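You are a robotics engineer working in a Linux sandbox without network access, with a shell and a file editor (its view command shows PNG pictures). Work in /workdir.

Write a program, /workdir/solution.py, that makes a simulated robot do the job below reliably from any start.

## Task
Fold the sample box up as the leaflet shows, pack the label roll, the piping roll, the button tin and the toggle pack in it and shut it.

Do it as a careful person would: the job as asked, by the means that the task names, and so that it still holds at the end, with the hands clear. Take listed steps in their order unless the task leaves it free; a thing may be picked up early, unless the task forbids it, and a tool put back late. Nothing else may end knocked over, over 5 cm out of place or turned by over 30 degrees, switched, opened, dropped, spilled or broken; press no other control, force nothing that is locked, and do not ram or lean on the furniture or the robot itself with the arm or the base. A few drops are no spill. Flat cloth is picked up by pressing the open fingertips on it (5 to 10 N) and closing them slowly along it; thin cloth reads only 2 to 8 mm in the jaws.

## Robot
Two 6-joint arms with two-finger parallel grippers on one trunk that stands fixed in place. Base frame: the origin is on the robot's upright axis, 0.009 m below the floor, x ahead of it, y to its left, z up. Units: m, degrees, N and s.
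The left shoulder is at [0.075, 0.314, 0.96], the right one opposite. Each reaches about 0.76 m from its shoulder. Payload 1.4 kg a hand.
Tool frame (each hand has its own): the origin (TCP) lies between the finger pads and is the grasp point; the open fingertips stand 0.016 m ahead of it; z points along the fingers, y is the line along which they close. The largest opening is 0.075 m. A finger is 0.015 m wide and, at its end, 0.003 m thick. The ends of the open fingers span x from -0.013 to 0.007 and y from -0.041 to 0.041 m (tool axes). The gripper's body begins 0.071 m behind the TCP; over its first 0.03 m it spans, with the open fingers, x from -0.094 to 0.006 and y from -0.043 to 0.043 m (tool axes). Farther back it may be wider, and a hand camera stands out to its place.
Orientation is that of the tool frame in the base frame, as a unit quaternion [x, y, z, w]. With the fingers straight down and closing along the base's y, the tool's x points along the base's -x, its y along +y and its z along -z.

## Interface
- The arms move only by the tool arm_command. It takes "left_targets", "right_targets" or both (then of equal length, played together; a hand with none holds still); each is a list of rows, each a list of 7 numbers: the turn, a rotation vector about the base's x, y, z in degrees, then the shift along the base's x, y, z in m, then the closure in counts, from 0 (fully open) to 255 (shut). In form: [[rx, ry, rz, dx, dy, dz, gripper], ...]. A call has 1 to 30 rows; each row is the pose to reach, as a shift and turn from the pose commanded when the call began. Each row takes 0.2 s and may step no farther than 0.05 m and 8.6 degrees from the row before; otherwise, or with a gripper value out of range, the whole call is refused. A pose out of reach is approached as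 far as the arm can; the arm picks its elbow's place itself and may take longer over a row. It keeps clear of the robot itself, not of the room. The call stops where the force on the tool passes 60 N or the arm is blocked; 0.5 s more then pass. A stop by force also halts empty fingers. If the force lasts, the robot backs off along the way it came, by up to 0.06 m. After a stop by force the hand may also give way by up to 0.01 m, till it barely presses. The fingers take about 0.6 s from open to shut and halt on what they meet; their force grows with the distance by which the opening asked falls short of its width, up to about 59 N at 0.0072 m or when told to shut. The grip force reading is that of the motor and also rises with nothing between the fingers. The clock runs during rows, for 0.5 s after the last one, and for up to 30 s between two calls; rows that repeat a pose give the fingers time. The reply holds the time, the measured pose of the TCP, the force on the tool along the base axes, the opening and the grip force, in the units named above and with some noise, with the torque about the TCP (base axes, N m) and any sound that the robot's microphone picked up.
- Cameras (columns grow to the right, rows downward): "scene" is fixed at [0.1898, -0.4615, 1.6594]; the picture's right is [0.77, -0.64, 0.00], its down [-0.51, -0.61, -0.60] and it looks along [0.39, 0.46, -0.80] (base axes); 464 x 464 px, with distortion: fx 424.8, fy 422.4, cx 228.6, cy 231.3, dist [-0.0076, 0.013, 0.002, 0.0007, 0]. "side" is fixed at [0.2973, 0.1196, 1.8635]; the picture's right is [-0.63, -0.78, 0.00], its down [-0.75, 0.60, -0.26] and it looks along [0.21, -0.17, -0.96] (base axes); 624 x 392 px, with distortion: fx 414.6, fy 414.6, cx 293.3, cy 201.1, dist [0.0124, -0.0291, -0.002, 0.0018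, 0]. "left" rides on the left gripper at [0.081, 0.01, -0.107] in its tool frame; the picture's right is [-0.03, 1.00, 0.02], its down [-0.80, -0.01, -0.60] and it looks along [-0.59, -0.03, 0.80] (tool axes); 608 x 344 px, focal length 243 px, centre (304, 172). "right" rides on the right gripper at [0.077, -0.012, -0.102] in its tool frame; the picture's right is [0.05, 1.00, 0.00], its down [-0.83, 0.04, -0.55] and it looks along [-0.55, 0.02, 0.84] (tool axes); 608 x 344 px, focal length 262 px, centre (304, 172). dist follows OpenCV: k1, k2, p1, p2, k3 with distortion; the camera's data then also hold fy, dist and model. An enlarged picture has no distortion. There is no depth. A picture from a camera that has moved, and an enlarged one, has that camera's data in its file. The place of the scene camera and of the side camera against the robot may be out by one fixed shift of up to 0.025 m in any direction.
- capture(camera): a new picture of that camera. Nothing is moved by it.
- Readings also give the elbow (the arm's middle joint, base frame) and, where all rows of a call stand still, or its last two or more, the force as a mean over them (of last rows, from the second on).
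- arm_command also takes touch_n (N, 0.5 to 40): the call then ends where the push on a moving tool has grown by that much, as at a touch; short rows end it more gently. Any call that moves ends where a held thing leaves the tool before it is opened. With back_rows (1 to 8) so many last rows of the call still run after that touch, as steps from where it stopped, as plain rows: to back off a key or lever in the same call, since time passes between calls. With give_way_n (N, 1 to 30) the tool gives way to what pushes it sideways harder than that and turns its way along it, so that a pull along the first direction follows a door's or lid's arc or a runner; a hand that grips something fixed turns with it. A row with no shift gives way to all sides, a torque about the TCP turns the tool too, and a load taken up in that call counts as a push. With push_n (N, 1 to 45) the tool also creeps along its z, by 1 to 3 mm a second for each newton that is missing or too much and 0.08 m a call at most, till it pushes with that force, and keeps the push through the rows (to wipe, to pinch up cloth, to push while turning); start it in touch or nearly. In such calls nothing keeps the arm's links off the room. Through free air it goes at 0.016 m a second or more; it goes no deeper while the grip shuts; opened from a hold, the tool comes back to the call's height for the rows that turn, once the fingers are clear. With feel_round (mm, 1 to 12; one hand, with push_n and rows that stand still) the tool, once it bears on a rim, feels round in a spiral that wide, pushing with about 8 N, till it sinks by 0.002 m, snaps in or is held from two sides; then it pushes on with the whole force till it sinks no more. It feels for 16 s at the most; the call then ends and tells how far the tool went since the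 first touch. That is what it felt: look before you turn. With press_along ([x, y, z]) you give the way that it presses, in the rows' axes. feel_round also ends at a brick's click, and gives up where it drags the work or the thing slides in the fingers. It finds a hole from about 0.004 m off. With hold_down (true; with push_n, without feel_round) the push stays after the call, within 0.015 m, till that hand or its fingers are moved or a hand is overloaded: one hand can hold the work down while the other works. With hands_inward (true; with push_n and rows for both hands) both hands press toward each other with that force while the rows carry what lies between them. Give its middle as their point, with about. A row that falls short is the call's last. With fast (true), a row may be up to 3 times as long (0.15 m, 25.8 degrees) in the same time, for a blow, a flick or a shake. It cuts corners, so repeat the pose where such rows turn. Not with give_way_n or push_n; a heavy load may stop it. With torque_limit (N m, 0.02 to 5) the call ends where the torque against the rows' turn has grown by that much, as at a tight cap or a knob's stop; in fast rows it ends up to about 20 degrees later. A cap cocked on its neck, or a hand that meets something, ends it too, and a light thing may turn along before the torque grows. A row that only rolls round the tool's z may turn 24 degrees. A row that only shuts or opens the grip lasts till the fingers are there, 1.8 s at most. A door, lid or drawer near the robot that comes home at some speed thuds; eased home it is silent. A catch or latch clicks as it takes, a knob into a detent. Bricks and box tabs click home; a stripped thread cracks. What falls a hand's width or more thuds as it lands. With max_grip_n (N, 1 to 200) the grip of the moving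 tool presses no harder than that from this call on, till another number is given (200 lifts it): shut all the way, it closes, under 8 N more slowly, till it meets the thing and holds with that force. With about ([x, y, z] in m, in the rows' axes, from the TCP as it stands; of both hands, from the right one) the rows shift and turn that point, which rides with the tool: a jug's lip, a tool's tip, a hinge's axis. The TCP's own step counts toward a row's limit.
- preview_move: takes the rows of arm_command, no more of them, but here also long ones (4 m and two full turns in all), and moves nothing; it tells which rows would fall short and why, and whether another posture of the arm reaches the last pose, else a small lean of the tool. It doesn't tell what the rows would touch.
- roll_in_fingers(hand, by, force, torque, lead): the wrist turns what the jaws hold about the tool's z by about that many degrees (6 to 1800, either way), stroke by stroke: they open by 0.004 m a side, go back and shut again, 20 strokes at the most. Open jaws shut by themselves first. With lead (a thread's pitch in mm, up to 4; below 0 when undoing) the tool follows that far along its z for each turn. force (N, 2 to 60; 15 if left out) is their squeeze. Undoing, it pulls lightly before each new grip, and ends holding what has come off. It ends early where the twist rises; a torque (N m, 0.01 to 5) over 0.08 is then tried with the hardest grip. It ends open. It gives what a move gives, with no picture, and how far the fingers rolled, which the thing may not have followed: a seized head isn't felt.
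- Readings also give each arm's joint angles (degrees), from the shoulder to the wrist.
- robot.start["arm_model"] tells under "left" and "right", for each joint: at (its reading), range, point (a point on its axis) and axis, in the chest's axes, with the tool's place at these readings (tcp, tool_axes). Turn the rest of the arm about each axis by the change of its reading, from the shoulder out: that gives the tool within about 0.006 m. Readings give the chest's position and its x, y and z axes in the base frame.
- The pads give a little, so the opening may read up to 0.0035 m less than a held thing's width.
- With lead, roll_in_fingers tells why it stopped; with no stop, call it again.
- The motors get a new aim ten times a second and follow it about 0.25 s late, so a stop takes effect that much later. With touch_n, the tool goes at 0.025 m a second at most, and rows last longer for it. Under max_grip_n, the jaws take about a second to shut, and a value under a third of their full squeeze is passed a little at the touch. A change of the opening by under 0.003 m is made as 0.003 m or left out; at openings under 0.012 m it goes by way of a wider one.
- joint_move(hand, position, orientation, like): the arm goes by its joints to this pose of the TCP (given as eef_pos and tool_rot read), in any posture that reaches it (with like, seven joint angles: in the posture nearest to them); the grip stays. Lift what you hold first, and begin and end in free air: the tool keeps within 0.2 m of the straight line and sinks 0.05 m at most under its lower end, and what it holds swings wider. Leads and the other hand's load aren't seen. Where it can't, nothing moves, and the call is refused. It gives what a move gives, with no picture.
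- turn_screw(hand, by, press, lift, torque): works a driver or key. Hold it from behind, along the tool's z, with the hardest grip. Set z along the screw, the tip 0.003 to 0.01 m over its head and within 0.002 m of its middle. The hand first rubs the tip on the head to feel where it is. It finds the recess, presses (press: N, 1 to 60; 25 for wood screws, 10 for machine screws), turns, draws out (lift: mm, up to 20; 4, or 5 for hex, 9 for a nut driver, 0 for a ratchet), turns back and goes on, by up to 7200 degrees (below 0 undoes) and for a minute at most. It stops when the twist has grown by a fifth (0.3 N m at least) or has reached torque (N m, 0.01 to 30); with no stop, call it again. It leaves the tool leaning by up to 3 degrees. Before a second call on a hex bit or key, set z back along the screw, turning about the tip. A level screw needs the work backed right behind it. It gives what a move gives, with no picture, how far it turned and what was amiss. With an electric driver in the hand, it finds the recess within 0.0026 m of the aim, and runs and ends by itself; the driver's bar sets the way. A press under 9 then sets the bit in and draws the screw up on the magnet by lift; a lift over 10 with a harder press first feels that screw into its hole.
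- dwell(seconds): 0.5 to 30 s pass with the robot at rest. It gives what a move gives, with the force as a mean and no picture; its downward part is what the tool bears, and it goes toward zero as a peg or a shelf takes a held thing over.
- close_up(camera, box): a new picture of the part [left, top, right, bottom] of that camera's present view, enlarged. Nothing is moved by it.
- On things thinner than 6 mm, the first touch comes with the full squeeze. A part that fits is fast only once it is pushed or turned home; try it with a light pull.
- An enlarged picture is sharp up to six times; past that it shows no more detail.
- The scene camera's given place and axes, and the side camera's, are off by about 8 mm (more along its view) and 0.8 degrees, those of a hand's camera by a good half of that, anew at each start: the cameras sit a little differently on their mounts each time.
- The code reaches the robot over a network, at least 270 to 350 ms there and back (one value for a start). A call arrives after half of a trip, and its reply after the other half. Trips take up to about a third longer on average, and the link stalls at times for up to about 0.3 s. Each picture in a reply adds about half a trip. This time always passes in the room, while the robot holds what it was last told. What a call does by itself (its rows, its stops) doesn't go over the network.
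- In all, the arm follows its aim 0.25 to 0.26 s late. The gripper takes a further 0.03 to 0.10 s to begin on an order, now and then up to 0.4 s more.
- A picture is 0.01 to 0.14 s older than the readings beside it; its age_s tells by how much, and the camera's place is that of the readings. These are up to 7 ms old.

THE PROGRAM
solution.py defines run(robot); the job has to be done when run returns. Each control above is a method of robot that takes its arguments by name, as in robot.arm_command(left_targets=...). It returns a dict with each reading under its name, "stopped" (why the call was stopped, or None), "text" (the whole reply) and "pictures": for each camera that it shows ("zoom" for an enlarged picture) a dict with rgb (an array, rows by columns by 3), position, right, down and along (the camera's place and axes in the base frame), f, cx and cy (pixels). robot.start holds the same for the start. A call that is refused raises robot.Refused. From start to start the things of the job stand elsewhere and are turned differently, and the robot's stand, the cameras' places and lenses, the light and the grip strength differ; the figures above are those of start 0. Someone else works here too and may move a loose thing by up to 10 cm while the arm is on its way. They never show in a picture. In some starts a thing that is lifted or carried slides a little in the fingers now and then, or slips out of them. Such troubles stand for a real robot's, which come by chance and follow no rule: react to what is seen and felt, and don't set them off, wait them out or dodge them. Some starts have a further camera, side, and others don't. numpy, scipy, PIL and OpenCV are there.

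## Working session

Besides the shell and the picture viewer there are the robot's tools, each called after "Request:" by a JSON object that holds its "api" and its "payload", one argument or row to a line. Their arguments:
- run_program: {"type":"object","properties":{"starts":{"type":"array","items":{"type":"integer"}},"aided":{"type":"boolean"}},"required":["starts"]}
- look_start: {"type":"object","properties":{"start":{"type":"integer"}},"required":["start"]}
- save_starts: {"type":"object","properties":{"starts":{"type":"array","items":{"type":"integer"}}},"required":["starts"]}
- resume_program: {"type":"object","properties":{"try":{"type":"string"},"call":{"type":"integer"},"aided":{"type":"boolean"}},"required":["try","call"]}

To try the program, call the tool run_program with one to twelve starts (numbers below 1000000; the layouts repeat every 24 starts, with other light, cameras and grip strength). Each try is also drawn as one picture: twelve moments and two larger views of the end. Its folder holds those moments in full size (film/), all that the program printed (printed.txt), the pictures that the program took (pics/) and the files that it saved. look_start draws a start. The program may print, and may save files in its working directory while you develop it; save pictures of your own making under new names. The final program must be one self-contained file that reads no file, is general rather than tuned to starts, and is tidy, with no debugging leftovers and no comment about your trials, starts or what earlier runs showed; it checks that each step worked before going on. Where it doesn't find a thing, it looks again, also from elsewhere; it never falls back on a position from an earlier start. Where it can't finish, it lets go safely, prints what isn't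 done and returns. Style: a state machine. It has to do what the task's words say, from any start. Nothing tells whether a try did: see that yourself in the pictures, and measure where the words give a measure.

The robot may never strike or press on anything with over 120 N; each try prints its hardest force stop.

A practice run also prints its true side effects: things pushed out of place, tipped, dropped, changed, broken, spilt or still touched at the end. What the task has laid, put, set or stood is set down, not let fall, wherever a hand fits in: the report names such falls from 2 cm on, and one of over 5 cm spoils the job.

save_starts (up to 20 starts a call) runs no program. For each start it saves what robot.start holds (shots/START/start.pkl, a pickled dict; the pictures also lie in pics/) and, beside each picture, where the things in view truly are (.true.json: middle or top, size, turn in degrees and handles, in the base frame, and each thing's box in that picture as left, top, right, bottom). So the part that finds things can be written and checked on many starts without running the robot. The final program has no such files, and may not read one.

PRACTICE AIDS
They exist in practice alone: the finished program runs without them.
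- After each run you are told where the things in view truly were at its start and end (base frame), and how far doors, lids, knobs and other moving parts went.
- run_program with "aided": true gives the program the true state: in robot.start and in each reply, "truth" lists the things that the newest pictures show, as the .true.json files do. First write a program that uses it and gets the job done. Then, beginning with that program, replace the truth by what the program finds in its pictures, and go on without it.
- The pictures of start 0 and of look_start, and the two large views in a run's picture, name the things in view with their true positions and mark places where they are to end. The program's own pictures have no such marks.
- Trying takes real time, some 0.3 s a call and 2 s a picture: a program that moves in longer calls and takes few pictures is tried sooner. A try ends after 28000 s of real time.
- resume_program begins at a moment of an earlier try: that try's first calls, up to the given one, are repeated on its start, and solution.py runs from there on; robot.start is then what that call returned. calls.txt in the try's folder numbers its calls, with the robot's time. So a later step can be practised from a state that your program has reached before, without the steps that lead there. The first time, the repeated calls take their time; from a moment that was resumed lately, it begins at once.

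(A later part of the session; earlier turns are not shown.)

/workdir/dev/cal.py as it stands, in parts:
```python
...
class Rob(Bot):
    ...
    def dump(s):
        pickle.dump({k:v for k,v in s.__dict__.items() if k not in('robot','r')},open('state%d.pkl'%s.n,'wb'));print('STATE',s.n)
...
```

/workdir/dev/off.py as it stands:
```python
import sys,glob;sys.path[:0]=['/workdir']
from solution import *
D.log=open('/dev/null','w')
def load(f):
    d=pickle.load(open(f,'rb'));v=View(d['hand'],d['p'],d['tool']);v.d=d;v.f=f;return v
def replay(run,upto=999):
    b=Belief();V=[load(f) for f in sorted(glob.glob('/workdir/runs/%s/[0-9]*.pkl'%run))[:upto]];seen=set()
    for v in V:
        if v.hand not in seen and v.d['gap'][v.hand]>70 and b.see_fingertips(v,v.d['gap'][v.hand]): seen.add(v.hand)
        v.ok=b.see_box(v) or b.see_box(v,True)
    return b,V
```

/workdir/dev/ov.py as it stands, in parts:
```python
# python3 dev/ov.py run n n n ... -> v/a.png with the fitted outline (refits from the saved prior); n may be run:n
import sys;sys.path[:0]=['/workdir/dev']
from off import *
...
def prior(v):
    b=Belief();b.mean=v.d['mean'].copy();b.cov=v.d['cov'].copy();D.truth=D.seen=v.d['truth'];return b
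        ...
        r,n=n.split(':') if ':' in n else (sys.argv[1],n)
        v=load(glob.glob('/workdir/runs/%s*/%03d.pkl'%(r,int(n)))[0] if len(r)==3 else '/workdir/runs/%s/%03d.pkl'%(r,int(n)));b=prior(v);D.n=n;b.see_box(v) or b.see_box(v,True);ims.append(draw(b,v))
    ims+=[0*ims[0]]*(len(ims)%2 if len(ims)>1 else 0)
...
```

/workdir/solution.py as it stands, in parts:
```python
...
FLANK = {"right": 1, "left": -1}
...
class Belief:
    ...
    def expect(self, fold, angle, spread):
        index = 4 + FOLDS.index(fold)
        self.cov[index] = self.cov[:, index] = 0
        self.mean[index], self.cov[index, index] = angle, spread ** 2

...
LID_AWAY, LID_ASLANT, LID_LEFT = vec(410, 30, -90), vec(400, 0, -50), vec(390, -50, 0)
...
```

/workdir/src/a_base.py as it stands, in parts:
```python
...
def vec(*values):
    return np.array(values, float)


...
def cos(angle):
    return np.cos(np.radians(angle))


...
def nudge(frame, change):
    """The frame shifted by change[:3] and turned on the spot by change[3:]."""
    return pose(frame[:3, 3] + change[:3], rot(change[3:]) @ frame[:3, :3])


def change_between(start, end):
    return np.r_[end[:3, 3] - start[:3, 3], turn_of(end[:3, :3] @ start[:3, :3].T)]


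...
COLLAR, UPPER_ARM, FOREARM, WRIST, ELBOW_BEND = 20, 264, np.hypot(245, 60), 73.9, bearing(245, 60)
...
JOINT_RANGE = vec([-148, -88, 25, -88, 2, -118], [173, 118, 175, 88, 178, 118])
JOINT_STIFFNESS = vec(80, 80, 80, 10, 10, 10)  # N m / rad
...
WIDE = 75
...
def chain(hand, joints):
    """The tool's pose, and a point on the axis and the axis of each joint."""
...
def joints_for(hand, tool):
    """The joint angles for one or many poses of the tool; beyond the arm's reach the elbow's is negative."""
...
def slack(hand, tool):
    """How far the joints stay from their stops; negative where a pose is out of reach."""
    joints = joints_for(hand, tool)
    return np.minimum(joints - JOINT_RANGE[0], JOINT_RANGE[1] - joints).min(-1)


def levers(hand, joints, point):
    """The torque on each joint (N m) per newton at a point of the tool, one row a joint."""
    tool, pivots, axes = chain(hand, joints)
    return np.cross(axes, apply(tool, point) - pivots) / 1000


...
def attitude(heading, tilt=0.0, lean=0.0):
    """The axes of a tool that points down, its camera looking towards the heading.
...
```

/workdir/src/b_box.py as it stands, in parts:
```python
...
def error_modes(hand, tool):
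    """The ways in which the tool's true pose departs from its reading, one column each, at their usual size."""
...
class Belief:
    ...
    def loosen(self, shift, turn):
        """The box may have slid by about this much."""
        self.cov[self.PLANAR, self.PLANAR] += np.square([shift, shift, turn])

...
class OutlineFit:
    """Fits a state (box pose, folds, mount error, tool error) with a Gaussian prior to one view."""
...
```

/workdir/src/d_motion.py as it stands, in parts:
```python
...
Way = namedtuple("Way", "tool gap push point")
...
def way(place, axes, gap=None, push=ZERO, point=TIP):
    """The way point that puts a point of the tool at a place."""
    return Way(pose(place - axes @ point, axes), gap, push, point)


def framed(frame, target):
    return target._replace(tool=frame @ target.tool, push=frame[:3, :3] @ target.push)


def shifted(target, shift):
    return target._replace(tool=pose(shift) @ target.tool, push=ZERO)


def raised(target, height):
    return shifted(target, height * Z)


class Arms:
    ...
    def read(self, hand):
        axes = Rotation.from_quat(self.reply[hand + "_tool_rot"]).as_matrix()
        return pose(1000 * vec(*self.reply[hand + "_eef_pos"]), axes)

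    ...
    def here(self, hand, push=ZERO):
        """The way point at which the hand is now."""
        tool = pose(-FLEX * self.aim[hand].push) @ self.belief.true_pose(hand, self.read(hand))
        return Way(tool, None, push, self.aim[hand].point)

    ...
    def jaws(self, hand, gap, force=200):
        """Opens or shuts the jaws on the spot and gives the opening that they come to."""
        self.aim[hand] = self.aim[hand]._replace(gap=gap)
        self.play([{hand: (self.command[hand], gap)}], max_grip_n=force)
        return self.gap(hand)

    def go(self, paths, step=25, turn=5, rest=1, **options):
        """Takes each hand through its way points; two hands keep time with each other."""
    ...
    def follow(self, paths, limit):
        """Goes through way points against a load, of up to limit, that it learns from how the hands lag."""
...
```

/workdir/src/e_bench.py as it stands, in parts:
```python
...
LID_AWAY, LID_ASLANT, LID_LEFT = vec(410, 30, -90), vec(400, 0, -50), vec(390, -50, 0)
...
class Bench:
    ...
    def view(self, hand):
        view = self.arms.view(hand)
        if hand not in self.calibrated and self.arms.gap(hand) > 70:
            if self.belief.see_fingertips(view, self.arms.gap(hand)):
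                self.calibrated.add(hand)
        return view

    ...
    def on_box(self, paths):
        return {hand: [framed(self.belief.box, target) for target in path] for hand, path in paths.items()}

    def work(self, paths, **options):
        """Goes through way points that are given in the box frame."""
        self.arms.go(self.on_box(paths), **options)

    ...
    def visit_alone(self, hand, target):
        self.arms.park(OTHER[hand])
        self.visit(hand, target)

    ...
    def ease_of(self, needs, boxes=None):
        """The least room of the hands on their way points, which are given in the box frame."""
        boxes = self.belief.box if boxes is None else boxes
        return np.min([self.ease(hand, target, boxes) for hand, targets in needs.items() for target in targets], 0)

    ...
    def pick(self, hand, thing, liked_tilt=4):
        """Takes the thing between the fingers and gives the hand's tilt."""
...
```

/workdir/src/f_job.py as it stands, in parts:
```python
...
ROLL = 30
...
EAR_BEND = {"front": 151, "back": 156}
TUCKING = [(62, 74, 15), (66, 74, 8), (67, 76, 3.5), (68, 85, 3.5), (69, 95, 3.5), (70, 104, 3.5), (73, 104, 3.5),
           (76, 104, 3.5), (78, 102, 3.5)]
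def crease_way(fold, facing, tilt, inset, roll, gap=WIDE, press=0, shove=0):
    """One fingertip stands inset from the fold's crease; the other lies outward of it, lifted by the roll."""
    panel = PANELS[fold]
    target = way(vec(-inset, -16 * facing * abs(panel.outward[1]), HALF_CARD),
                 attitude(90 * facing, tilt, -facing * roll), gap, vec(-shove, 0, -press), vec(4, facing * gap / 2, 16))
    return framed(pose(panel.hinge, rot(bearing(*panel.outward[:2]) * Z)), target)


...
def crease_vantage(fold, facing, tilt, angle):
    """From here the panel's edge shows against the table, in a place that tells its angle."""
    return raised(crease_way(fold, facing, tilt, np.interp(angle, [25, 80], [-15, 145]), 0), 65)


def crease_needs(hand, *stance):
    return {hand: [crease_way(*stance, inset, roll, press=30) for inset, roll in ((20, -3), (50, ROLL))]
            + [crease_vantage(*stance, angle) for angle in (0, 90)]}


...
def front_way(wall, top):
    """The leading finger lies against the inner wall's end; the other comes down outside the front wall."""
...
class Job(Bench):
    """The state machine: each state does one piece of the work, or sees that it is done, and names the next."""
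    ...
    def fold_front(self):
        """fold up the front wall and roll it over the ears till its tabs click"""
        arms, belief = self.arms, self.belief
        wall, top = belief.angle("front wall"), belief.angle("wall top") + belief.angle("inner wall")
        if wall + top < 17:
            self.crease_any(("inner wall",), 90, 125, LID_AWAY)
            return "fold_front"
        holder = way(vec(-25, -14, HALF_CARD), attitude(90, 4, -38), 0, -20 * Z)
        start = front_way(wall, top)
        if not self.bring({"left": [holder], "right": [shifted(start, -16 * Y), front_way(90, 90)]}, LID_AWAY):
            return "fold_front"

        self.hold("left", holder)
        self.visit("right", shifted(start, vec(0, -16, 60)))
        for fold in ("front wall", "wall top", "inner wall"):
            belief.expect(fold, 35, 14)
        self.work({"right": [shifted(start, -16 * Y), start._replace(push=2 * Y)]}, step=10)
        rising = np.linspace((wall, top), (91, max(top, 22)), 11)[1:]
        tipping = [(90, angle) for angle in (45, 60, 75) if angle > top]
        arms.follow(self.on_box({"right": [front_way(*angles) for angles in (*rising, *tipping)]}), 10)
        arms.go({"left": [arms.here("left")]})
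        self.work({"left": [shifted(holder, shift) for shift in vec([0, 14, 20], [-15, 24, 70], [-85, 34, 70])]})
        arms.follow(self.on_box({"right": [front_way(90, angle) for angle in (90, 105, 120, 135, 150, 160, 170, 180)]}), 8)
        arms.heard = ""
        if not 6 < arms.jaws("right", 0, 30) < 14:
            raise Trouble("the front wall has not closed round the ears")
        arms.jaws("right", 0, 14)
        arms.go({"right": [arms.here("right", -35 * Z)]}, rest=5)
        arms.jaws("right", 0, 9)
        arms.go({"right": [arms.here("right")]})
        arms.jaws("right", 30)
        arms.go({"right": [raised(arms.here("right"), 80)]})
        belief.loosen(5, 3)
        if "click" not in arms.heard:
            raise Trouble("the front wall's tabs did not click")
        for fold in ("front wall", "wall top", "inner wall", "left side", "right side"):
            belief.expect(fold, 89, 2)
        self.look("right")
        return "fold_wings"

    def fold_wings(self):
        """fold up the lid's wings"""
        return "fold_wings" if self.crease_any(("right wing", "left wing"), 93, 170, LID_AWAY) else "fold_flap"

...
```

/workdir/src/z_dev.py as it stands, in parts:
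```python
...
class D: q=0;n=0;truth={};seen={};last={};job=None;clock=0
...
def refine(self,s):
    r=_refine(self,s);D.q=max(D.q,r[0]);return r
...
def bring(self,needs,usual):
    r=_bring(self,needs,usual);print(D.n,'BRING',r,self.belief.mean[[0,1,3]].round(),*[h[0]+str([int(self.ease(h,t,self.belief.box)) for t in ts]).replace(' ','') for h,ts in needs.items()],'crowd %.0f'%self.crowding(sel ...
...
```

Request:
{"api": "resume_program", "payload": {
  "try": "073_start4",
  "call": 231,
  "aided": true
}}

```text
start 4: the program ran to its end; ended at 902 s after 46 calls; force stops 0; side effects: trim box front is still touched; trim box inner is still touched; picture: runs/076_start4/film.png
truly, at the start (base frame, m): sample box middle [0.449, 0.05, 0.732], turned -105.0 degrees; label roll middle [0.387, -0.375, 0.741]; sample box inside top [0.451, 0.049, 0.734], turned -105.0 degrees; piping roll middle [0.368, -0.205, 0.741]; button tin middle [0.266, 0.217, 0.741], turned 17.0 degrees; toggle pack middle [0.411, 0.26, 0.741], turned 160.0 degrees; sample box right side middle [0.421, -0.057, 0.732], turned to 0.0 degrees (shut 90.0, open 0.0); sample box right front ear middle [0.326, -0.031, 0.732], turned to -0.0 degrees (shut 90.0, open 0.0); sample box inner wall middle [0.305, 0.088, 0.732], turned to 0.0 degrees (shut 90.0, open 0.0); sample box left front ear middle [0.383, 0.181, 0.732], turned to -0.0 degrees (shut 90.0, open 0.0); sample box wall top middle [0.331, 0.081, 0.732], turned to -0.0 degrees (shut 90.0, open 0.0); sample box front wall middle [0.357, 0.074, 0.732], turned to -0.0 degrees (shut 90.0, open 0.0); sample box right back ear middle [0.512, -0.081, 0.732], turned to 0.0 degrees (shut 90.0, open 0.0); sample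 box left side middle [0.477, 0.156, 0.732], turned to 0.0 degrees (shut 90.0, open 0.0); sample box right lid wing middle [0.605, -0.095, 0.732], turned to 0.0 degrees (shut 90.0, open 0.0); sample box back wall middle [0.541, 0.025, 0.732], turned to -0.0 degrees (shut 90.0, open 0.0)
truly, at the end (base frame, m): sample box middle [0.5, 0.033, 0.791], turned -80.0 degrees; label roll middle [0.387, -0.375, 0.741]; sample box inside top [0.501, 0.033, 0.793], turned -80.0 degrees; piping roll middle [0.451, -0.298, 0.741]; button tin middle [0.285, 0.362, 0.741], turned 115.0 degrees; toggle pack middle [0.408, 0.364, 0.741], turned -169.0 degrees; sample box right front ear middle [0.446, -0.029, 0.837], turned to 89.4 degrees (shut 90.0, open 0.0); sample box inner wall middle [0.448, 0.031, 0.831], turned to 106.3 degrees (shut 90.0, open 0.0); sample box front wall middle [0.432, 0.027, 0.827], turned to 88.3 degrees (shut 90.0, open 0.0); sample box left side middle [0.488, 0.122, 0.799], turned to 87.6 degrees (shut 90.0, open 0.0); sample box wall top middle [0.438, 0.033, 0.851], turned to 47.0 degrees (shut 90.0, open 0.0); sample box left back ear middle [0.559, 0.106, 0.793], turned to 89.9 degrees (shut 90.0, open 0.0); sample box right side middle [0.518, -0.047, 0.83], turned to 87.6 degrees (shut 90.0, open 0.0); sample box left front ear middle [0.426, 0.084, 0.817], turned to 89.4 degrees (shut 90.0, open 0.0); sample box right back ear middle [0.58, -0.012, 0.814], turned to 89.5 degrees (shut 90.0, open 0.0); sample box back wall middle [0.593, 0.046, 0.775], turned to 0.2 degrees (shut 90.0, open 0.0)
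truly, parts that move: sample box right side turns from 90 (shut) to 0 (open) degrees: 0 at the start, 0 to 88 on the way, 87.6 at the end; sample box right front ear turns from 90 (shut) to 0 (open) degrees: -0 at the start, -0 to 106.2 on the way, 89.4 at the end; sample box inner wall turns from 90 (shut) to 0 (open) degrees: 0 at the start, 0 to 123 on the way, 106.3 at the end; sample box left front ear turns from 90 (shut) to 0 (open) degrees: -0 at the start, -0 to 102.3 on the way, 89.4 at the end; sample box wall top turns from 90 (shut) to 0 (open) degrees: -0 at the start, -0 to 61.2 on the way, 47 at the end; sample box front wall turns from 90 (shut) to 0 (open) degrees: -0 at the start, -0.1 to 92.3 on the way, 88.3 at the end; sample box right back ear turns from 90 (shut) to 0 (open) degrees: 0 at the start, 0 to 89.8 on the way, 89.5 at the end; sample box left side turns from 90 (shut) to 0 (open) degrees: 0 at the start, 0 to 90.2 on the way, 87.6 at the end
```

```bash
cd /workdir && ./lg
```

```text
== fold_front 231 t807
233 SEE l q0.98 moved [-1 1 0] err [-10 -3 1 0]
235 carry:24 l[-88 -1 19] g2/24 | ls=90
236 carry:33 l[-88 -5 19] g2/24 F[0 0 -1] | box[511 34 732 -81 0]
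237 carry:34 l[-89 -4 19] g40/0 F[0 0 -1] | ls=81
239 SEE l q0.98 moved [1 4 0] err [-9 -1 1 0]
239 BRING False [502. 32. -81.] l[56] r[12,22] crowd 0
== fold_front 239 t826
239 BRING True [502. 32. -81.] l[56] r[12,22] crowd 0
241 SEE l q0.94 moved [-1 1 0] err [-9 -2 0 0]
242 hold:3 l[-25 -19 3] g0/42 F[0 0 -3]
243 hold:4 l[-28 -21 2] g0/42 F[0 0 -20]
245 SEE r q0.87 moved [-1 1 1] err [-9 -2 1 0]
246 fold_front:16 r[42 -168 2] g0/43 F[0 2 0]
247 fold_front:19 r[43 -164 15] g0/43 F[0 3 -1] | iw=26 wt=4
248 fold_front:19 r[44 -153 32] g0/43 F[0 3 0] | fw=6 iw=34 wt=9
249 fold_front:19 r[44 -145 44] g0/43 F[-1 3 0] | fw=14 iw=39 wt=12
250 fold_front:19 r[43 -138 55] g9/0 F[-1 2 0] | fw=23
251 fold_front:19 r[42 -127 66] g23/0 F[-2 2 1] | fw=33
252 fold_front:19 r[40 -113 75] g35/0 F[-2 2 0] | fw=42 iw=41
253 fold_front:19 r[33 -101 81] g49/0 F[-2 2 0] | fw=52 iw=38 wt=10
254 fold_front:19 r[33 -85 84] g57/0 F[-1 2 0] | fw=64 iw=36
255 fold_front:19 r[33 -70 86] g57/0 F[0 2 0] | fw=75 wt=9
256 fold_front:19 r[39 -56 84] g57/0 F[0 2 0] | fw=86 iw=33 lfe=89 rfe=89
257 fold_front:19 r[40 -47 80] g57/0 F[0 1 0] | fw=91 iw=36 lfe=91 rfe=92 rs=82
258 fold_front:19 r[40 -41 74] g57/0 F[0 1 -1] | iw=44 lfe=94 rfe=95 wt=14
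259 fold_front:19 r[39 -40 74] g57/0 F[0 2 -3]
261 fold_front:21 l[-112 22 71] g0/42 | fw=92 iw=60 lfe=102 rfe=106 wt=15
262 fold_front:22 r[40 -30 53] g57/0 F[1 2 -3] | iw=77
263 fold_front:22 r[39 -29 50] g46/0 F[1 2 -4] | iw=82 lfe=98 rfe=101
264 fold_front:22 r[39 -32 46] g38/3 F[1 2 -5] | iw=91 lfe=96 rfe=97 wt=12
265 fold_front:22 r[40 -39 33] g32/4 F[1 2 -8] | fw=91 iw=112 lfe=91 ls=83 rfe=91 wt=16
266 fold_front:22 r[39 -44 33] g26/8 F[0 2 -8] | iw=116 ls=85 rs=85 wt=21
267 fold_front:22 r[40 -49 29] g21/8 F[0 2 -8] | iw=119 wt=28
268 fold_front:22 r[39 -55 16] g16/8 F[0 1 -8] | iw=123 ls=87 rs=87 wt=45
269 fold_front:22 r[40 -62 7] g9/9 F[0 1 -8] | iw=121 wt=58 stopped in row 2 (right hand): the held thing left the tool; the commanded pose is now the
270 fold_front:22 r[39 -63 6] g9/9 F[0 1 -8]
271 fold_front:24 r[38 -63 7] g8/36 F[0 1 -8] | wt=60
272 fold_front:26 r[38 -63 7] g8/36 F[0 1 -8]
273 fold_front:27 r[40 -69 -3] g9/36 F[0 0 -35] | iw=118 wt=61
274 fold_front:28 r[40 -69 -3] g9/35 F[0 0 -35]
276 fold_front:30 r[38 -54 5] g30/1 | fw=88 iw=106 lfe=89 rfe=89 wt=47 box[501 33 733 -82 0]
277 fold_front:31 r[38 -51 85] g30/1 | box[500 33 791 -81 14]
TROUBLE the front wall's tabs did not click
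```

```bash
cd /workdir && python3 - <<'E'
p='src/f_job.py';s=open(p).read()
a=s.index('        arms.go({"left": [arms.here("left")]})\n        self.work({"left": [shifted(holder');b=s.index('        belief.loosen(5, 3)\n        if "click"')
s=s[:a]+'''        arms.go({"left": [arms.here("left")]})
        aside = shifted(presser, vec(-60, 25, 25))
        self.work({"left": [*(shifted(holder, shift) for shift in vec([0, 14, 20], [-15, 24, 70], [-70, 24, 70])), aside]})
        arms.heard = ""
        arms.follow(self.on_box({"right": [front_way(90, angle) for angle in (90, 105, 120, 135, 150, 160, 170, 180)]}), 8)
        arms.go({"right": [arms.here("right", -3 * Z)]})
        self.work({"left": [shifted(presser, vec(-15, 0, 15))]})
        self.work({"left": [raised(presser, 8), presser._replace(push=-2 * Z), presser]}, step=6, rest=4)
        for gap in (0, 13, 0, 13):
            if "click" not in arms.heard:
                arms.jaws("right", gap, 25)
        arms.jaws("right", WIDE)
        self.work({"left": [raised(presser, 0), raised(presser, 15), aside]})
        arms.go({"right": [raised(arms.here("right"), 80)]})
'''+s[b:]
s=s.replace('''        start = front_way(wall, top)
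        if not self.bring({"left": [holder], "right": [shifted(start, -16 * Y), front_way(90, 90)]}, LID_AWAY):''','''        presser = way(vec(-65, -67, 49), attitude(90, 4, -65), 0, -16 * Z)
        start = front_way(wall, top)
        if not self.bring({"left": [holder, presser], "right": [shifted(start, -16 * Y), front_way(90, 90)]}, LID_AWAY):''')
open(p,'w').write(s)
E
./build "resume='076_start4/state239',ticks=40"
```

```text
(no output)
```

Request:
{"api": "resume_program", "payload": {
  "try": "076_start4",
  "call": 239,
  "aided": true
}}

```text
start 4: the program ran to its end; ended at 1147 s after 109 calls; force stops 0; side effects: trim box lid is still touched; trim box right dust is still touched; picture: runs/077_start4/film.png
truly, at the start (base frame, m): sample box middle [0.449, 0.05, 0.732], turned -105.0 degrees; label roll middle [0.387, -0.375, 0.741]; sample box inside top [0.451, 0.049, 0.734], turned -105.0 degrees; piping roll middle [0.368, -0.205, 0.741]; button tin middle [0.266, 0.217, 0.741], turned 17.0 degrees; toggle pack middle [0.411, 0.26, 0.741], turned 160.0 degrees; sample box right side middle [0.421, -0.057, 0.732], turned to 0.0 degrees (shut 90.0, open 0.0); sample box right front ear middle [0.326, -0.031, 0.732], turned to -0.0 degrees (shut 90.0, open 0.0); sample box inner wall middle [0.305, 0.088, 0.732], turned to 0.0 degrees (shut 90.0, open 0.0); sample box left front ear middle [0.383, 0.181, 0.732], turned to -0.0 degrees (shut 90.0, open 0.0); sample box wall top middle [0.331, 0.081, 0.732], turned to -0.0 degrees (shut 90.0, open 0.0); sample box front wall middle [0.357, 0.074, 0.732], turned to -0.0 degrees (shut 90.0, open 0.0); sample box right back ear middle [0.512, -0.081, 0.732],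 turned to 0.0 degrees (shut 90.0, open 0.0); sample box left side middle [0.477, 0.156, 0.732], turned to 0.0 degrees (shut 90.0, open 0.0); sample box right lid wing middle [0.605, -0.095, 0.732], turned to 0.0 degrees (shut 90.0, open 0.0); sample box back wall middle [0.541, 0.025, 0.732], turned to -0.0 degrees (shut 90.0, open 0.0)
truly, at the end (base frame, m): sample box middle [0.349, -0.019, 0.733], turned -96.0 degrees; label roll middle [0.387, -0.375, 0.741]; sample box inside top [0.351, -0.019, 0.734], turned -96.0 degrees; piping roll middle [0.451, -0.298, 0.741]; button tin middle [0.285, 0.362, 0.741], turned 115.0 degrees; toggle pack middle [0.408, 0.364, 0.741], turned -169.0 degrees; sample box right lid wing middle [0.527, -0.128, 0.749], turned to 65.8 degrees (shut 90.0, open 0.0); sample box lid middle [0.533, -0.038, 0.732], turned to 0.0 degrees (shut 90.0, open 0.0); sample box lid flap middle [0.618, -0.047, 0.733], turned to 0.1 degrees (shut 90.0, open 0.0); sample box back wall middle [0.444, -0.029, 0.732], turned to -0.0 degrees (shut 90.0, open 0.0); sample box right back ear middle [0.411, -0.086, 0.756], turned to 89.5 degrees (shut 90.0, open 0.0); sample box left lid wing middle [0.545, 0.041, 0.75], turned to 96.0 degrees (shut 90.0, open 0.0); sample box left back ear middle [0.423, 0.034, 0.756], turned to 89.7 degrees (shut 90.0, open 0.0); sample box right side middle [0.34, -0.106, 0.756], turned to 88.8 degrees (shut 90.0, open 0.0); sample box left side middle [0.358, 0.067, 0.756], turned to 89.9 degrees (shut 90.0, open 0.0); sample box right front ear middle [0.275, -0.069, 0.757], turned to 89.6 degrees (shut 90.0, open 0.0)
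truly, parts that move: sample box right side turns from 90 (shut) to 0 (open) degrees: 0 at the start, 0 to 88.9 on the way, 88.8 at the end; sample box right front ear turns from 90 (shut) to 0 (open) degrees: -0 at the start, -0 to 104.2 on the way, 89.6 at the end; sample box inner wall turns from 90 (shut) to 0 (open) degrees: 0 at the start, 0 to 123.4 on the way, 98.3 at the end; sample box left front ear turns from 90 (shut) to 0 (open) degrees: -0 at the start, -0 to 101.4 on the way, 89.6 at the end; sample box wall top turns from 90 (shut) to 0 (open) degrees: -0 at the start, -0 to 80.8 on the way, 80.7 at the end; sample box front wall turns from 90 (shut) to 0 (open) degrees: -0 at the start, -0 to 92.2 on the way, 89.5 at the end; sample box right back ear turns from 90 (shut) to 0 (open) degrees: 0 at the start, 0 to 89.7 on the way, 89.5 at the end; sample box left side turns from 90 (shut) to 0 (open) degrees: 0 at the start, 0 to 90 on the way, 89.9 at the end
```

```bash
cd /workdir && ./lg | tail -n +20
```

```text
259 fold_front:20 r[38 -41 74] g57/0 F[0 2 -2]
260 fold_front:21 l[-25 -18 5] g0/43 | rfe=93
261 fold_front:23 l[-127 -43 70] g0/42 | iw=59 lfe=101 rfe=104 wt=16
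262 fold_front:25 r[38 -31 53] g58/0 F[1 2 -3] | fw=92 iw=77
263 fold_front:25 r[39 -26 48] g46/0 F[1 2 -4] | iw=84 lfe=96 rfe=97
264 fold_front:25 r[39 -33 37] g38/1 F[1 1 -5] | fw=91 iw=104 lfe=91 ls=82 rfe=91
265 fold_front:25 r[40 -37 35] g33/8 F[1 1 -5] | iw=110
266 fold_front:25 r[39 -44 35] g26/8 F[1 1 -7] | iw=116 ls=84 rs=84 wt=18
267 fold_front:25 r[40 -49 32] g21/10 F[1 1 -8] | iw=119 wt=26
268 fold_front:25 r[39 -55 19] g16/9 F[1 1 -8] | iw=123 ls=87 rs=87 wt=42
269 fold_front:25 r[40 -63 10] g9/8 F[1 1 -8] | iw=121 wt=57 stopped in row 2 (right hand): the held thing left the tool; the commanded pose is now the
270 fold_front:25 r[40 -63 10] g9/7 F[1 1 -8] | wt=59
271 fold_front:26 r[40 -62 9] g9/6 F[0 0 -3] | iw=120
273 fold_front:28 l[-63 -67 53] g0/43 F[0 0 -16] | iw=115 wt=65
274 fold_front:31 r[40 -62 9] g9/22 F[0 0 -3] | lfe=90 rfe=90 wt=66
275 fold_front:31 r[40 -58 8] g14/6 F[0 0 -3] | iw=104 wt=70
276 fold_front:31 r[40 -63 8] g9/35 F[0 0 -3] | iw=107 ls=89 rs=89 wt=73
277 fold_front:31 r[40 -61 8] g13/0 F[0 0 -3] | iw=98 wt=81 heard: click, click
278 fold_front:32 r[40 -30 8] g75/0 F[0 0 -3]
281 SEE r q0.97 moved [0 -2 -1] err [-8 -2 0 0] wt+8 iw-9
== fold_wings 281 t908
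284 SEE l q0.88 moved [-2 2 0] err [-10 -4 0 0] wt+8 iw-9 rfe-3 lfe-3
286 carry:24 l[-90 -2 17] g2/55 | box[510 37 733 -81 0]
287 carry:33 l[-90 -1 20] g2/24 F[0 0 -1] | box[376 70 734 -86 1]
288 carry:34 l[-89 0 21] g40/0 F[0 0 -1]
290 SEE l q0.91 moved [4 -2 0] err [-10 -2 0 0] wt+8 iw-9 rfe-3 lfe-3
290 BRING False [366. 68. -86.] l[57,14,56,22] crowd 0
== fold_wings 290 t933
292 SEE l q0.99 moved [3 1 0] err [-10 -1 0 0] wt+8 lfe-3
294 crease:16 l[-58 178 -5] g63/12 F[4 0 -36]
295 crease:18 l[-61 189 6] g46/0 F[6 0 -36] | lw=8
298 SEE l q1.00 moved [-2 -1 0] err [-9 -2 0 0] wt+8 lfe-3
== fold_wings 298 t961
300 crease:16 l[-54 179 -5] g67/10 F[4 0 -27]
301 crease:18 l[-54 187 2] g52/0 F[4 0 -27] | lw=59
303 crease:21 l[-80 193 66] g75/0 | lw=32
304 SEE l q1.00 moved [1 -1 0] err [-9 -1 0 0] lfe-3
== fold_wings 304 t984
306 crease:16 l[-48 180 -5] g65/0 F[4 0 -27] | lw=37
307 crease:18 l[-49 191 3] g12/20 F[4 0 -27] | lw=152
309 crease:21 l[66 188 64] g75/0 | lw=90
310 SEE l q1.00 moved [-1 2 0] err [-11 -2 0 0] wt+8
== fold_wings 310 t1009
312 crease:16 l[-47 182 -5] g36/0 F[4 0 -27]
313 crease:16 l[-47 182 -5] g36/0 F[4 0 -27]
314 crease:18 l[-44 191 3] g11/11 F[4 0 -27] | lw=161
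316 crease:21 l[65 190 65] g75/0 | lw=96
317 SEE l q1.00 moved [0 0 0] err [-11 -3 0 0] wt+8
== fold_wings 317 t1037
319 SEE l q0.86 moved [1 0 0] err [-10 -1 0 0] wt+8 iw-9 rfe-3 lfe-3
322 carry:33 l[-89 -1 22] g2/25 F[0 0 -1] | box[349 -20 732 -96 0]
323 carry:34 l[-90 -1 23] g40/0 F[0 0 -1]
325 SEE l q0.98 moved [3 -2 0] err [-11 -2 1 0] wt+8 iw-9 rfe-3 lfe-3
325 BRING False [339. -22. -97.] r[20,9,19,23] crowd 0
== fold_wings 325 t1058
328 SEE r q0.99 moved [1 0 0] err [-11 -2 1 0] wt+8 rfe-3
330 crease:16 r[59 180 -6] g63/14 F[-4 0 -36]
331 crease:18 r[58 192 5] g44/0 F[-6 0 -36] | rw=6
334 SEE r q0.99 moved [1 0 0] err [-10 -1 0 0] wt+8 rfe-3
== fold_wings 334 t1090
336 crease:16 r[61 180 -6] g63/11 F[-4 0 -36]
337 crease:18 r[64 191 5] g44/0 F[-6 0 -36] | rw=54
339 crease:21 r[85 194 66] g75/0 | rw=28
340 SEE r q0.97 moved [0 0 0] err [-10 -1 0 -1] rfe-3
== fold_wings 340 t1114
340 BRING True [339. -20. -97.] r[20,7,19,22] crowd 0
342 crease:16 r[51 181 -6] g65/1 F[-4 0 -27] | rw=36
343 crease:18 r[44 193 2] g39/0 F[-4 0 -27] | rw=103
345 crease:21 r[22 193 67] g75/0 | rw=59
346 SEE r q0.99 moved [1 2 0] err [-12 1 0 -1] rfe-3
== fold_wings 346 t1138
348 crease:16 r[48 182 -6] g53/0 F[-4 0 -27] | rw=66
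TROUBLE the right hand cannot reach its work
```

```bash
cd /workdir; python3 - <<'E'
p='src/a_base.py';s=open(p).read()
s=s.replace('''    """How far the joints stay from their stops; negative where a pose is out of reach."""
    joints = joints_for(hand, tool)
    return np.minimum(joints - JOINT_RANGE[0], JOINT_RANGE[1] - joints).min(-1)
''','''    """How far the joints stay from their stops, with 3 mm of spare reach as a degree; negative out of reach."""
    joints = joints_for(hand, tool)
    spare = (UPPER_ARM + FOREARM) * (0.996 - cos((joints[..., 2] - ELBOW_BEND) / 2))
    return np.minimum(np.minimum(joints - JOINT_RANGE[0], JOINT_RANGE[1] - joints).min(-1), spare / 3)
''')
open(p,'w').write(s)
p='src/f_job.py';s=open(p).read()
s=s.replace('for gap in (0, 13, 0, 13):','for gap in (13, 0) * 5:').replace('93, 170, LID_AWAY','93, 172, LID_LEFT')
s=s.replace('''        for fold in ("front wall", "wall top", "inner wall", "left side", "right side"):
            belief.expect(fold, 89, 2)
''','''        for fold, angle in LOCKED.items():
            belief.expect(fold, angle, 1)
''').replace('''TUCKING =''','''LOCKED = {"front wall": 90, "wall top": 82, "inner wall": 97,
          **{f"{flank} {fold}": 89 for flank in FLANK for fold in ("side", "front ear")}}
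TUCKING =''',1)
s=s.replace('''[crease_way(*stance, inset, roll, press=30) for inset, roll in ((20, -3), (50, ROLL))]''','''[crease_way(*stance, *settings, press=30) for settings in ((20, -3, WIDE), (40, ROLL, 20))]''')
open(p,'w').write(s)
E
ls /tmp/s*.pkl; python3 -c "
import sys;sys.path[:0]=['.']
from solution import *
d=pickle.load(open('/tmp/s0.pkl','rb'));print(type(d),[type(x) for x in d])"; ls runs/053_start0 | grep state; ls runs | grep 054; ./build "resume='077_start4/state281',ticks=40"; python3 dev/dry.py 077_start4/state281; grep BRING /tmp/dry.log | head -5
```

```text
/tmp/s0.pkl
/tmp/s1.pkl
/tmp/s10.pkl
/tmp/s11.pkl
/tmp/s2.pkl
/tmp/s3.pkl
/tmp/s4.pkl
/tmp/s5.pkl
/tmp/s6.pkl
/tmp/s7.pkl
/tmp/s8.pkl
/tmp/s9.pkl
<class 'tuple'> [<class 'solution.Belief'>, <class 'list'>]
054_start4
077_start4/state281 old_wings[389 -50   0] pack[400   1 -50] shut[390 -50   0] shut t3794
7 BRING False [389. -50.   0.] l[24,30,14,53] crowd 0
56 BRING True [389. -50.   0.] r[25] l[33,32,38] crowd 0
69 BRING True [389. -50.   0.] r[25] l[33,32,38] crowd 0
94 BRING False [400.   1. -50.] l[20,14,16,16,20,23,23,21,34,25,27,27] r[33,21,24,25,33,21,23,24,28,29,29,29] crowd 0
94 BRING True [400.   1. -50.] l[20,14,16,16,20,23,23,21,34,25,27,27] r[33,21,24,25,33,21,23,24,28,29,29,29] crowd 0
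```

Request:
{"api": "resume_program", "payload": {
  "try": "077_start4",
  "call": 281,
  "aided": true
}}

```text
start 4: the program ran to its end; ended at 2008 s after 299 calls; force stops 0; side effects: none; picture: runs/078_start4/film.png
truly, at the start (base frame, m): sample box middle [0.449, 0.05, 0.732], turned -105.0 degrees; label roll middle [0.387, -0.375, 0.741]; sample box inside top [0.451, 0.049, 0.734], turned -105.0 degrees; piping roll middle [0.368, -0.205, 0.741]; button tin middle [0.266, 0.217, 0.741], turned 17.0 degrees; toggle pack middle [0.411, 0.26, 0.741], turned 160.0 degrees; sample box right side middle [0.421, -0.057, 0.732], turned to 0.0 degrees (shut 90.0, open 0.0); sample box right front ear middle [0.326, -0.031, 0.732], turned to -0.0 degrees (shut 90.0, open 0.0); sample box inner wall middle [0.305, 0.088, 0.732], turned to 0.0 degrees (shut 90.0, open 0.0); sample box left front ear middle [0.383, 0.181, 0.732], turned to -0.0 degrees (shut 90.0, open 0.0); sample box wall top middle [0.331, 0.081, 0.732], turned to -0.0 degrees (shut 90.0, open 0.0); sample box front wall middle [0.357, 0.074, 0.732], turned to -0.0 degrees (shut 90.0, open 0.0); sample box right back ear middle [0.512, -0.081, 0.732], turned to 0.0 degrees (shut 90.0, open 0.0); sample box left side middle [0.477, 0.156, 0.732], turned to 0.0 degrees (shut 90.0, open 0.0); sample box right lid wing middle [0.605, -0.095, 0.732], turned to 0.0 degrees (shut 90.0, open 0.0); sample box back wall middle [0.541, 0.025, 0.732], turned to -0.0 degrees (shut 90.0, open 0.0)
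truly, at the end (base frame, m): sample box middle [0.408, 0.003, 0.732], turned -50.0 degrees; label roll middle [0.387, -0.375, 0.741]; sample box inside top [0.409, 0.004, 0.734], turned -50.0 degrees; piping roll middle [0.451, -0.298, 0.741]; button tin middle [0.456, -0.001, 0.744], turned -41.0 degrees; toggle pack middle [0.408, 0.364, 0.741], turned -169.0 degrees; sample box left side middle [0.352, 0.069, 0.756], turned to 88.7 degrees (shut 90.0, open 0.0); sample box left back ear middle [0.421, 0.093, 0.757], turned to 89.6 degrees (shut 90.0, open 0.0); sample box left lid wing middle [0.452, 0.146, 0.832], turned to 93.6 degrees (shut 90.0, open 0.0); sample box left front ear middle [0.318, 0.003, 0.757], turned to 89.6 degrees (shut 90.0, open 0.0); sample box wall top middle [0.356, -0.041, 0.78], turned to 80.4 degrees (shut 90.0, open 0.0); sample box back wall middle [0.477, 0.061, 0.747], turned to 38.9 degrees (shut 90.0, open 0.0); sample box inner wall middle [0.359, -0.039, 0.757], turned to 98.6 degrees (shut 90.0, open 0.0); sample box front wall middle [0.353, -0.044, 0.756], turned to 89.5 degrees (shut 90.0, open 0.0); sample box lid middle [0.515, 0.094, 0.82], turned to 22.1 degrees (shut 90.0, open 0.0); sample box lid flap middle [0.53, 0.106, 0.893], turned to 69.6 degrees (shut 90.0, open 0.0)
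truly, parts that move: sample box right side turns from 90 (shut) to 0 (open) degrees: 0 at the start, 0 to 91.2 on the way, 90.8 at the end; sample box right front ear turns from 90 (shut) to 0 (open) degrees: -0 at the start, -0 to 104.2 on the way, 89.6 at the end; sample box inner wall turns from 90 (shut) to 0 (open) degrees: 0 at the start, 0 to 123.4 on the way, 98.6 at the end; sample box left front ear turns from 90 (shut) to 0 (open) degrees: -0 at the start, -0 to 101.4 on the way, 89.6 at the end; sample box wall top turns from 90 (shut) to 0 (open) degrees: -0 at the start, -0 to 80.8 on the way, 80.4 at the end; sample box front wall turns from 90 (shut) to 0 (open) degrees: -0 at the start, -0 to 92.2 on the way, 89.5 at the end; sample box right back ear turns from 90 (shut) to 0 (open) degrees: 0 at the start, 0 to 89.7 on the way, 89.3 at the end; sample box left side turns from 90 (shut) to 0 (open) degrees: 0 at the start, 0 to 88.9 on the way, 88.7 at the end
```

```bash
cd /workdir && sed -i "s/| sed 's\//| sed 's\/ wt+[0-9]\\\\| iw-[0-9]\\\\| [lr]fe-3\/\/g;s\//" lg && ./lg | grep -v 'crease:\(16\|21\)\|SEE.*q\(1\|0.9\).*\]$'
```

```text
== fold_wings 281 t908
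287 carry:33 r[93 0 20] g2/25 F[0 0 -1] | rs=91 box[409 -48 733 -1 0]
288 carry:34 r[88 0 19] g40/0 F[0 0 -1]
290 SEE r q1.00 moved [-8 4 0] err [-12 -4 0 0] rs-3
290 BRING False [397. -52. -1.] l[20,33,9,52] crowd 0
== fold_wings 290 t935
296 crease:18 l[-56 195 8] g44/0 F[6 0 -36] | lw=2
299 SEE l q0.94 moved [-1 -1 0] err [-10 -4 -1 -1] lw+3
== fold_wings 299 t970
302 crease:18 l[-66 197 9] g44/0 F[6 0 -36] | lw=13
305 SEE l q0.98 moved [-1 0 0] err [-10 -4 -1 0] lw-3
== fold_wings 305 t994
308 crease:18 l[-56 192 6] g52/0 F[4 0 -27] | lw=64
== fold_wings 311 t1017
314 crease:18 l[-57 194 9] g9/16 F[4 0 -27] | lw=146
== fold_wings 317 t1042
321 crease:18 l[-54 196 7] g11/21 F[4 0 -27] | lw=150
== fold_wings 324 t1071
328 crease:18 l[-52 194 7] g11/24 F[4 0 -27] | lw=153
== fold_wings 331 t1100
335 crease:18 l[-53 194 7] g11/21 F[4 0 -27] | lw=150
== fold_wings 338 t1129
342 crease:18 l[-50 194 7] g11/24 F[4 0 -27] | lw=156
== fold_wings 345 t1158
347 SEE l q0.78 moved [-1 1 0] err [-10 -1 0 0]
350 crease:18 l[52 194 7] g46/0 F[-6 0 -36]
353 SEE l q0.78 moved [0 1 0] err [-9 -1 0 0]
== fold_wings 353 t1185
359 crease:18 l[-50 194 6] g11/24 F[4 0 -27] | lw=155
== fold_wings 362 t1218
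366 crease:18 l[-50 193 6] g11/24 F[4 0 -27] | lw=156
== fold_wings 369 t1247
371 SEE l q0.77 moved [0 1 0] err [-9 -1 0 0]
374 crease:18 l[53 196 6] g46/0 F[-6 0 -36]
377 SEE l q0.79 moved [0 1 0] err [-9 -1 0 0]
== fold_wings 377 t1274
380 crease:18 l[52 196 6] g46/0 F[-6 0 -36]
383 SEE l q0.78 moved [0 -1 0] err [-9 -1 0 0]
== fold_wings 383 t1298
389 crease:18 l[52 193 6] g46/0 F[-6 0 -36]
392 SEE l q1.00 moved [1 1 0] err [-10 -2 0 -1] rw+4
== fold_wings 392 t1332
395 crease:18 l[51 197 6] g43/0 F[-6 0 -36] | rw=2
398 SEE l q1.00 moved [0 0 0] err [-10 -2 0 -1] rw+6
== fold_wings 398 t1356
401 crease:18 l[58 195 6] g43/0 F[-6 0 -36] | rw=16
404 SEE l q1.00 moved [0 0 0] err [-10 -2 0 0] rw+3
== fold_wings 404 t1380
407 SEE l q0.78 moved [0 1 0] err [-11 -3 0 -1]
410 crease:18 l[51 194 4] g50/0 F[-4 0 -27] | rw=66
413 SEE l q0.82 moved [0 -2 0] err [-10 -1 0 0]
== fold_wings 413 t1412
416 crease:18 l[47 195 3] g8/1 F[-4 0 -27] | rw=123 box[403 -51 733 2 0]
419 SEE l q0.88 moved [16 4 0] err [-10 -2 0 -1]
== fold_wings 419 t1437
422 crease:18 l[51 192 5] g10/14 F[-4 0 -27] | rw=143
== fold_wings 425 t1464
429 crease:18 l[50 193 6] g9/19 F[-4 0 -27] | rw=144
== fold_wings 432 t1492
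436 crease:18 l[48 193 4] g11/21 F[-4 0 -27] | rw=150
== fold_wings 439 t1521
443 crease:18 l[47 194 4] g11/23 F[-4 0 -27] | rw=152
== fold_wings 446 t1550
450 crease:18 l[50 194 6] g9/19 F[-4 0 -27] | rw=145
== fold_wings 453 t1579
457 crease:18 l[48 194 5] g10/25 F[-4 0 -27] | rw=150
460 SEE l q0.91 moved [1 0 0] err [-11 -2 1 -1] lbe+3
== fold_wings 460 t1608
464 crease:18 l[47 194 3] g11/22 F[-4 0 -27] | rw=151
467 SEE l q0.92 moved [1 0 0] err [-11 -2 1 -1] lbe+3
== fold_wings 467 t1636
471 crease:18 l[47 193 6] g10/26 F[-4 0 -27] | rw=151 box[401 -52 733 4 0]
474 SEE l q0.99 moved [0 0 0] err [-11 -2 1 -1] lbe+3
== fold_wings 474 t1665
478 crease:18 l[46 194 4] g11/24 F[-4 0 -27] | rw=154
481 SEE l q0.98 moved [0 0 0] err [-11 -2 1 -1] lbe+3
== fold_wings 481 t1694
485 crease:18 l[45 194 4] g11/25 F[-4 0 -27] | rw=155
488 SEE l q0.99 moved [0 0 0] err [-11 -2 1 -1] lbe+3
== fold_wings 488 t1723
490 SEE l q0.97 moved [0 -1 0] err [-10 -1 1 -1] lbe+3
494 crease:18 l[-51 196 6] g11/25 F[4 0 -27] | lw=154
497 SEE l q0.99 moved [0 -1 0] err [-10 0 1 -1] lbe+3
== fold_wings 497 t1756
== fold_flap 497 t1756
499 SEE l q1.00 moved [0 0 0] err [-10 0 1 -1] lbe+3
502 crease:18 l[-18 233 7] g44/0 F[0 -6 -36] | f=18
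505 SEE l q1.00 moved [0 2 0] err [-10 -2 1 0] lbe+3
== fold_flap 505 t1786
508 crease:18 l[-18 223 5] g48/0 F[0 -4 -27] | f=75
511 SEE l q1.00 moved [0 0 0] err [-10 -1 1 -1] lbe+3
== fold_flap 511 t1809
514 crease:18 l[-17 209 6] g34/0 F[0 -4 -27] | f=119
517 SEE l q1.00 moved [1 0 0] err [-12 -2 1 -1] lbe+3
== fold_flap 517 t1834
== raise_back 517 t1834
517 BRING True [389. -55. 3.] r[25] l[28,29,36] crowd 0
520 SEE r q0.90 moved [0 -1 0] err [-12 -1 1 -1] lbe+3
521 hold:3 r[-4 3 3] g0/38 F[0 0 -3]
522 hold:4 r[-9 0 2] g0/38 F[0 0 -22]
524 SEE l q1.00 moved [1 0 0] err [-12 -2 2 -1] f+3
526 lift_lid:5 l[-2 252 10] g2/25 | f=76
527 lift_lid:9 | bw=43 f=72 l=10
529 lift_lid:11 l[-1 227 97] g2/22 | f=75 l=3
530 lift_lid:12 l[-1 228 97] g41/0 | f=70 l=-0
531 lift_lid:13 | bw=17
533 SEE r q0.93 moved [-1 1 0] err [-12 -3 2 -1] lfe-4
534 SEE l q0.99 moved [0 0 0] err [-12 -3 2 -1] lfe-4
== raise_back 534 t1881
534 BRING True [389. -56. 3.] r[25] l[28,29,36] crowd 0
537 SEE r q0.83 moved [0 0 0] err [-12 -3 2 -1] rfe-4 lfe-4
538 hold:3 r[-6 2 3] g0/38 F[0 0 -3]
539 hold:4 r[-11 -1 2] g0/38 F[0 0 -22]
541 SEE l q1.00 moved [-1 0 0] err [-12 -3 1 -1] rfe-4 lfe-4
542 push_back_wall:5 l[-11 184 15] g0/43 | f=88 l=3
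543 push_back_wall:6 l[-11 151 35] g0/43 F[2 -2 -1] | bw=-0 f=79 l=48 box[401 -54 732 3 0]
544 push_back_wall:6 l[-2 131 31] g0/43 F[2 -6 -4] | bw=21 l=36
545 push_back_wall:6 l[8 127 40] g0/43 F[2 -3 -2] | bw=24
546 push_back_wall:6 l[5 124 49] g0/43 F[1 -1 0] | bw=30 l=33
547 push_back_wall:6 l[3 110 61] g0/43 F[0 -1 1] | bw=44 l=35
548 push_back_wall:6 l[-2 93 71] g0/43 F[0 -2 1] | bw=59
549 push_back_wall:6 l[1 78 76] g0/43 F[0 -2 0] | bw=71
550 push_back_wall:6 l[1 63 76] g0/43 F[0 -2 0] | bw=81
552 push_back_wall:8 l[0 134 47] g0/43 | bw=40 l=23
555 SEE r q0.93 moved [0 1 0] err [-12 -1 1 0] rfe-4 lfe-4
556 SEE l q0.89 moved [0 0 0] err [-13 -1 1 0] wt-3 rfe-4 lfe-4
== raise_back 556 t1932
== pack 556 t1932
559 SEE r q0.99 moved [0 0 0] err [-13 -1 1 0] wt-3 bw+4 rfe-4 lfe-4
561 carry:24 r[84 -40 24] g2/24 | box[399 -56 734 3 1]
562 carry:33 r[85 -40 26] g2/24 F[0 0 -1] | box[407 3 734 -49 1]
563 carry:34 r[86 -41 26] g41/0 F[0 0 -1] | box[408 3 732 -50 0]
565 SEE r q0.97 moved [1 0 0] err [-8 -2 1 -1] wt-3 bw+5 rfe-4 lfe-4
565 BRING False [399. 1. -50.] l[20,14,16,16,20,23,23,21,34,25,27,27] r[33,21,24,25,33,21,23,24,27,29,29,29] crowd 0
== pack 565 t1959
565 BRING True [399. 1. -50.] l[20,14,16,16,20,23,23,21,34,25,27,27] r[33,21,24,25,33,21,23,24,27,29,29,29] crowd 0
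568 SEE l q0.99 moved [-1 1 0] err [-9 -3 1 0] bw+5 l-4 lfe-4
571 SIGHT button tin 0.80 [277.9 359. ] [-7.1 -3. ]
575 put:13 l[34 36 5] g52/6 F[0 0 -2]
576 put:15 l[35 35 6] g63/0 F[0 0 -2]
578 SIGHT button tin 0.71 [446. -5.8] [-10. -4.8]
580 SEE l q1.00 moved [-1 0 0] err [-8 -3 1 0] bw+5 l-4 lfe-4
== end pack 580
```

```bash
cd /workdir; ./lg | grep -A1 'crease:16.*-36' | grep -v '^--' | cut -c1-70 | paste - -; python3 dev/ov.py 078 353 392
```

```text
295 crease:16 l[-66 199 3] g61/0 F[4 0 -36]	296 crease:18 l[-56 195 8] g44/0 F[6 0 -36] | lw=2
301 crease:16 l[-66 199 3] g62/6 F[4 0 -36]	302 crease:18 l[-66 197 9] g44/0 F[6 0 -36] | lw=13
349 crease:16 l[53 196 0] g61/4 F[-4 0 -36]	350 crease:18 l[52 194 7] g46/0 F[-6 0 -36]
373 crease:16 l[52 197 0] g62/8 F[-4 0 -36]	374 crease:18 l[53 196 6] g46/0 F[-6 0 -36]
379 crease:16 l[53 198 0] g62/5 F[-4 0 -36]	380 crease:18 l[52 196 6] g46/0 F[-6 0 -36]
388 crease:16 l[55 194 0] g61/0 F[-4 0 -36]	389 crease:18 l[52 193 6] g46/0 F[-6 0 -36]
394 crease:16 l[54 198 0] g61/0 F[-4 0 -36]	395 crease:18 l[51 197 6] g43/0 F[-6 0 -36] | rw=2
400 crease:16 l[53 196 0] g62/9 F[-4 0 -36]	401 crease:18 l[58 195 6] g43/0 F[-6 0 -36] | rw=16
501 crease:16 l[-24 229 2] g61/2 F[0 -4 -36]	502 crease:18 l[-18 233 7] g44/0 F[0 -6 -36] | f=18
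353 SEE l  q0.78 moved [0 1 0] err [-9 -1  0  0] wt+7 iw-9 rfe-3
392 SEE l  q1.00 moved [1 1 0] err [-10  -2   0  -1] wt+6 iw-9 rfe-3 rw+4 lfe-3
```

View /workdir/v/a.png

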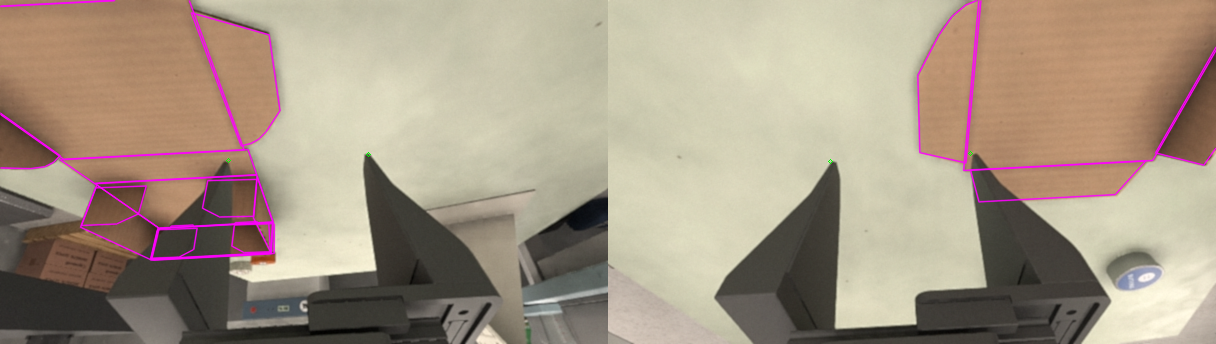

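```bash
cd /workdir && cat > src/z_exp.py <<'E'
def exp(self):
    out={}
    for hand,stance in (('left',('right wing',1,8)),('left',('left wing',-1,8)),('left',('flap',-1,8)),('left',('right wing',-1,16))):
        at=lambda *s:crease_way(*stance,20,*s)
        if self.ease_of(crease_needs(hand,*stance))<2: print('skip',stance,file=D.log);continue
        self.visit_alone(hand,crease_vantage(*stance,0))
        for roll,press in ((3,36),(22,24)):
            self.work({hand: [raised(at(roll), 14)]});self.work({hand: [raised(at(roll), 5)]},step=3);self.view(hand);n=D.n
            w=at(roll,WIDE,press);self.work({hand: [at(roll,WIDE,3),w]},step=6,rest=3);self.view(hand);out[D.n]=(n,list(framed(self.belief.box,w)))
            self.work({hand: [at(roll)]})
    pickle.dump(out,open('flex.pk','wb'))
Job.exp=exp
E
./build "resume='078_start4/state290',state='exp'"
cat > /tmp/fl.py <<'E'
import sys;sys.path[:0]=['/workdir/dev']
from ov import *
run=sys.argv[1];out=pickle.load(open(run+'/flex.pk','rb'))
def fit(n,b0=None):
    v=load(run+'/%03d.pkl'%n);b=prior(v);pick = np.eye(len(b.mean));link = np.vstack([pick[:b.BOX], pick[b.mount[v.hand]],error_modes(v.hand, v.tool) @ pick[b.arm[v.hand]]])
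    p,c=link@b.mean,1e-6*np.eye(len(link));c[-6:,-6:]+=np.diag(vec(8,8,8,3,3,3)**2);q,s,_=OutlineFit(v,p,c).refine(p)
    return q,s[-6:]-p[-6:],v
for n,(m,w) in out.items():
    q0,d0,_=fit(m);q1,d1,v=fit(n);w=Way(*w);j=joints_for(v.hand,v.tool);load=np.degrees(levers(v.hand,j,w.point)@w.push/JOINT_STIFFNESS);load/=max(1,abs(load).max()/14)
    print(n,'%.2f %.2f'%(q0,q1),'seen',d1-d0,'model',change_between(v.tool,chain(v.hand,j-.14*load)[0]),'load',load,'dq',joints_for(v.hand,nudge(v.tool,d1-d0))-j)
E
```

```text
(no output)
```

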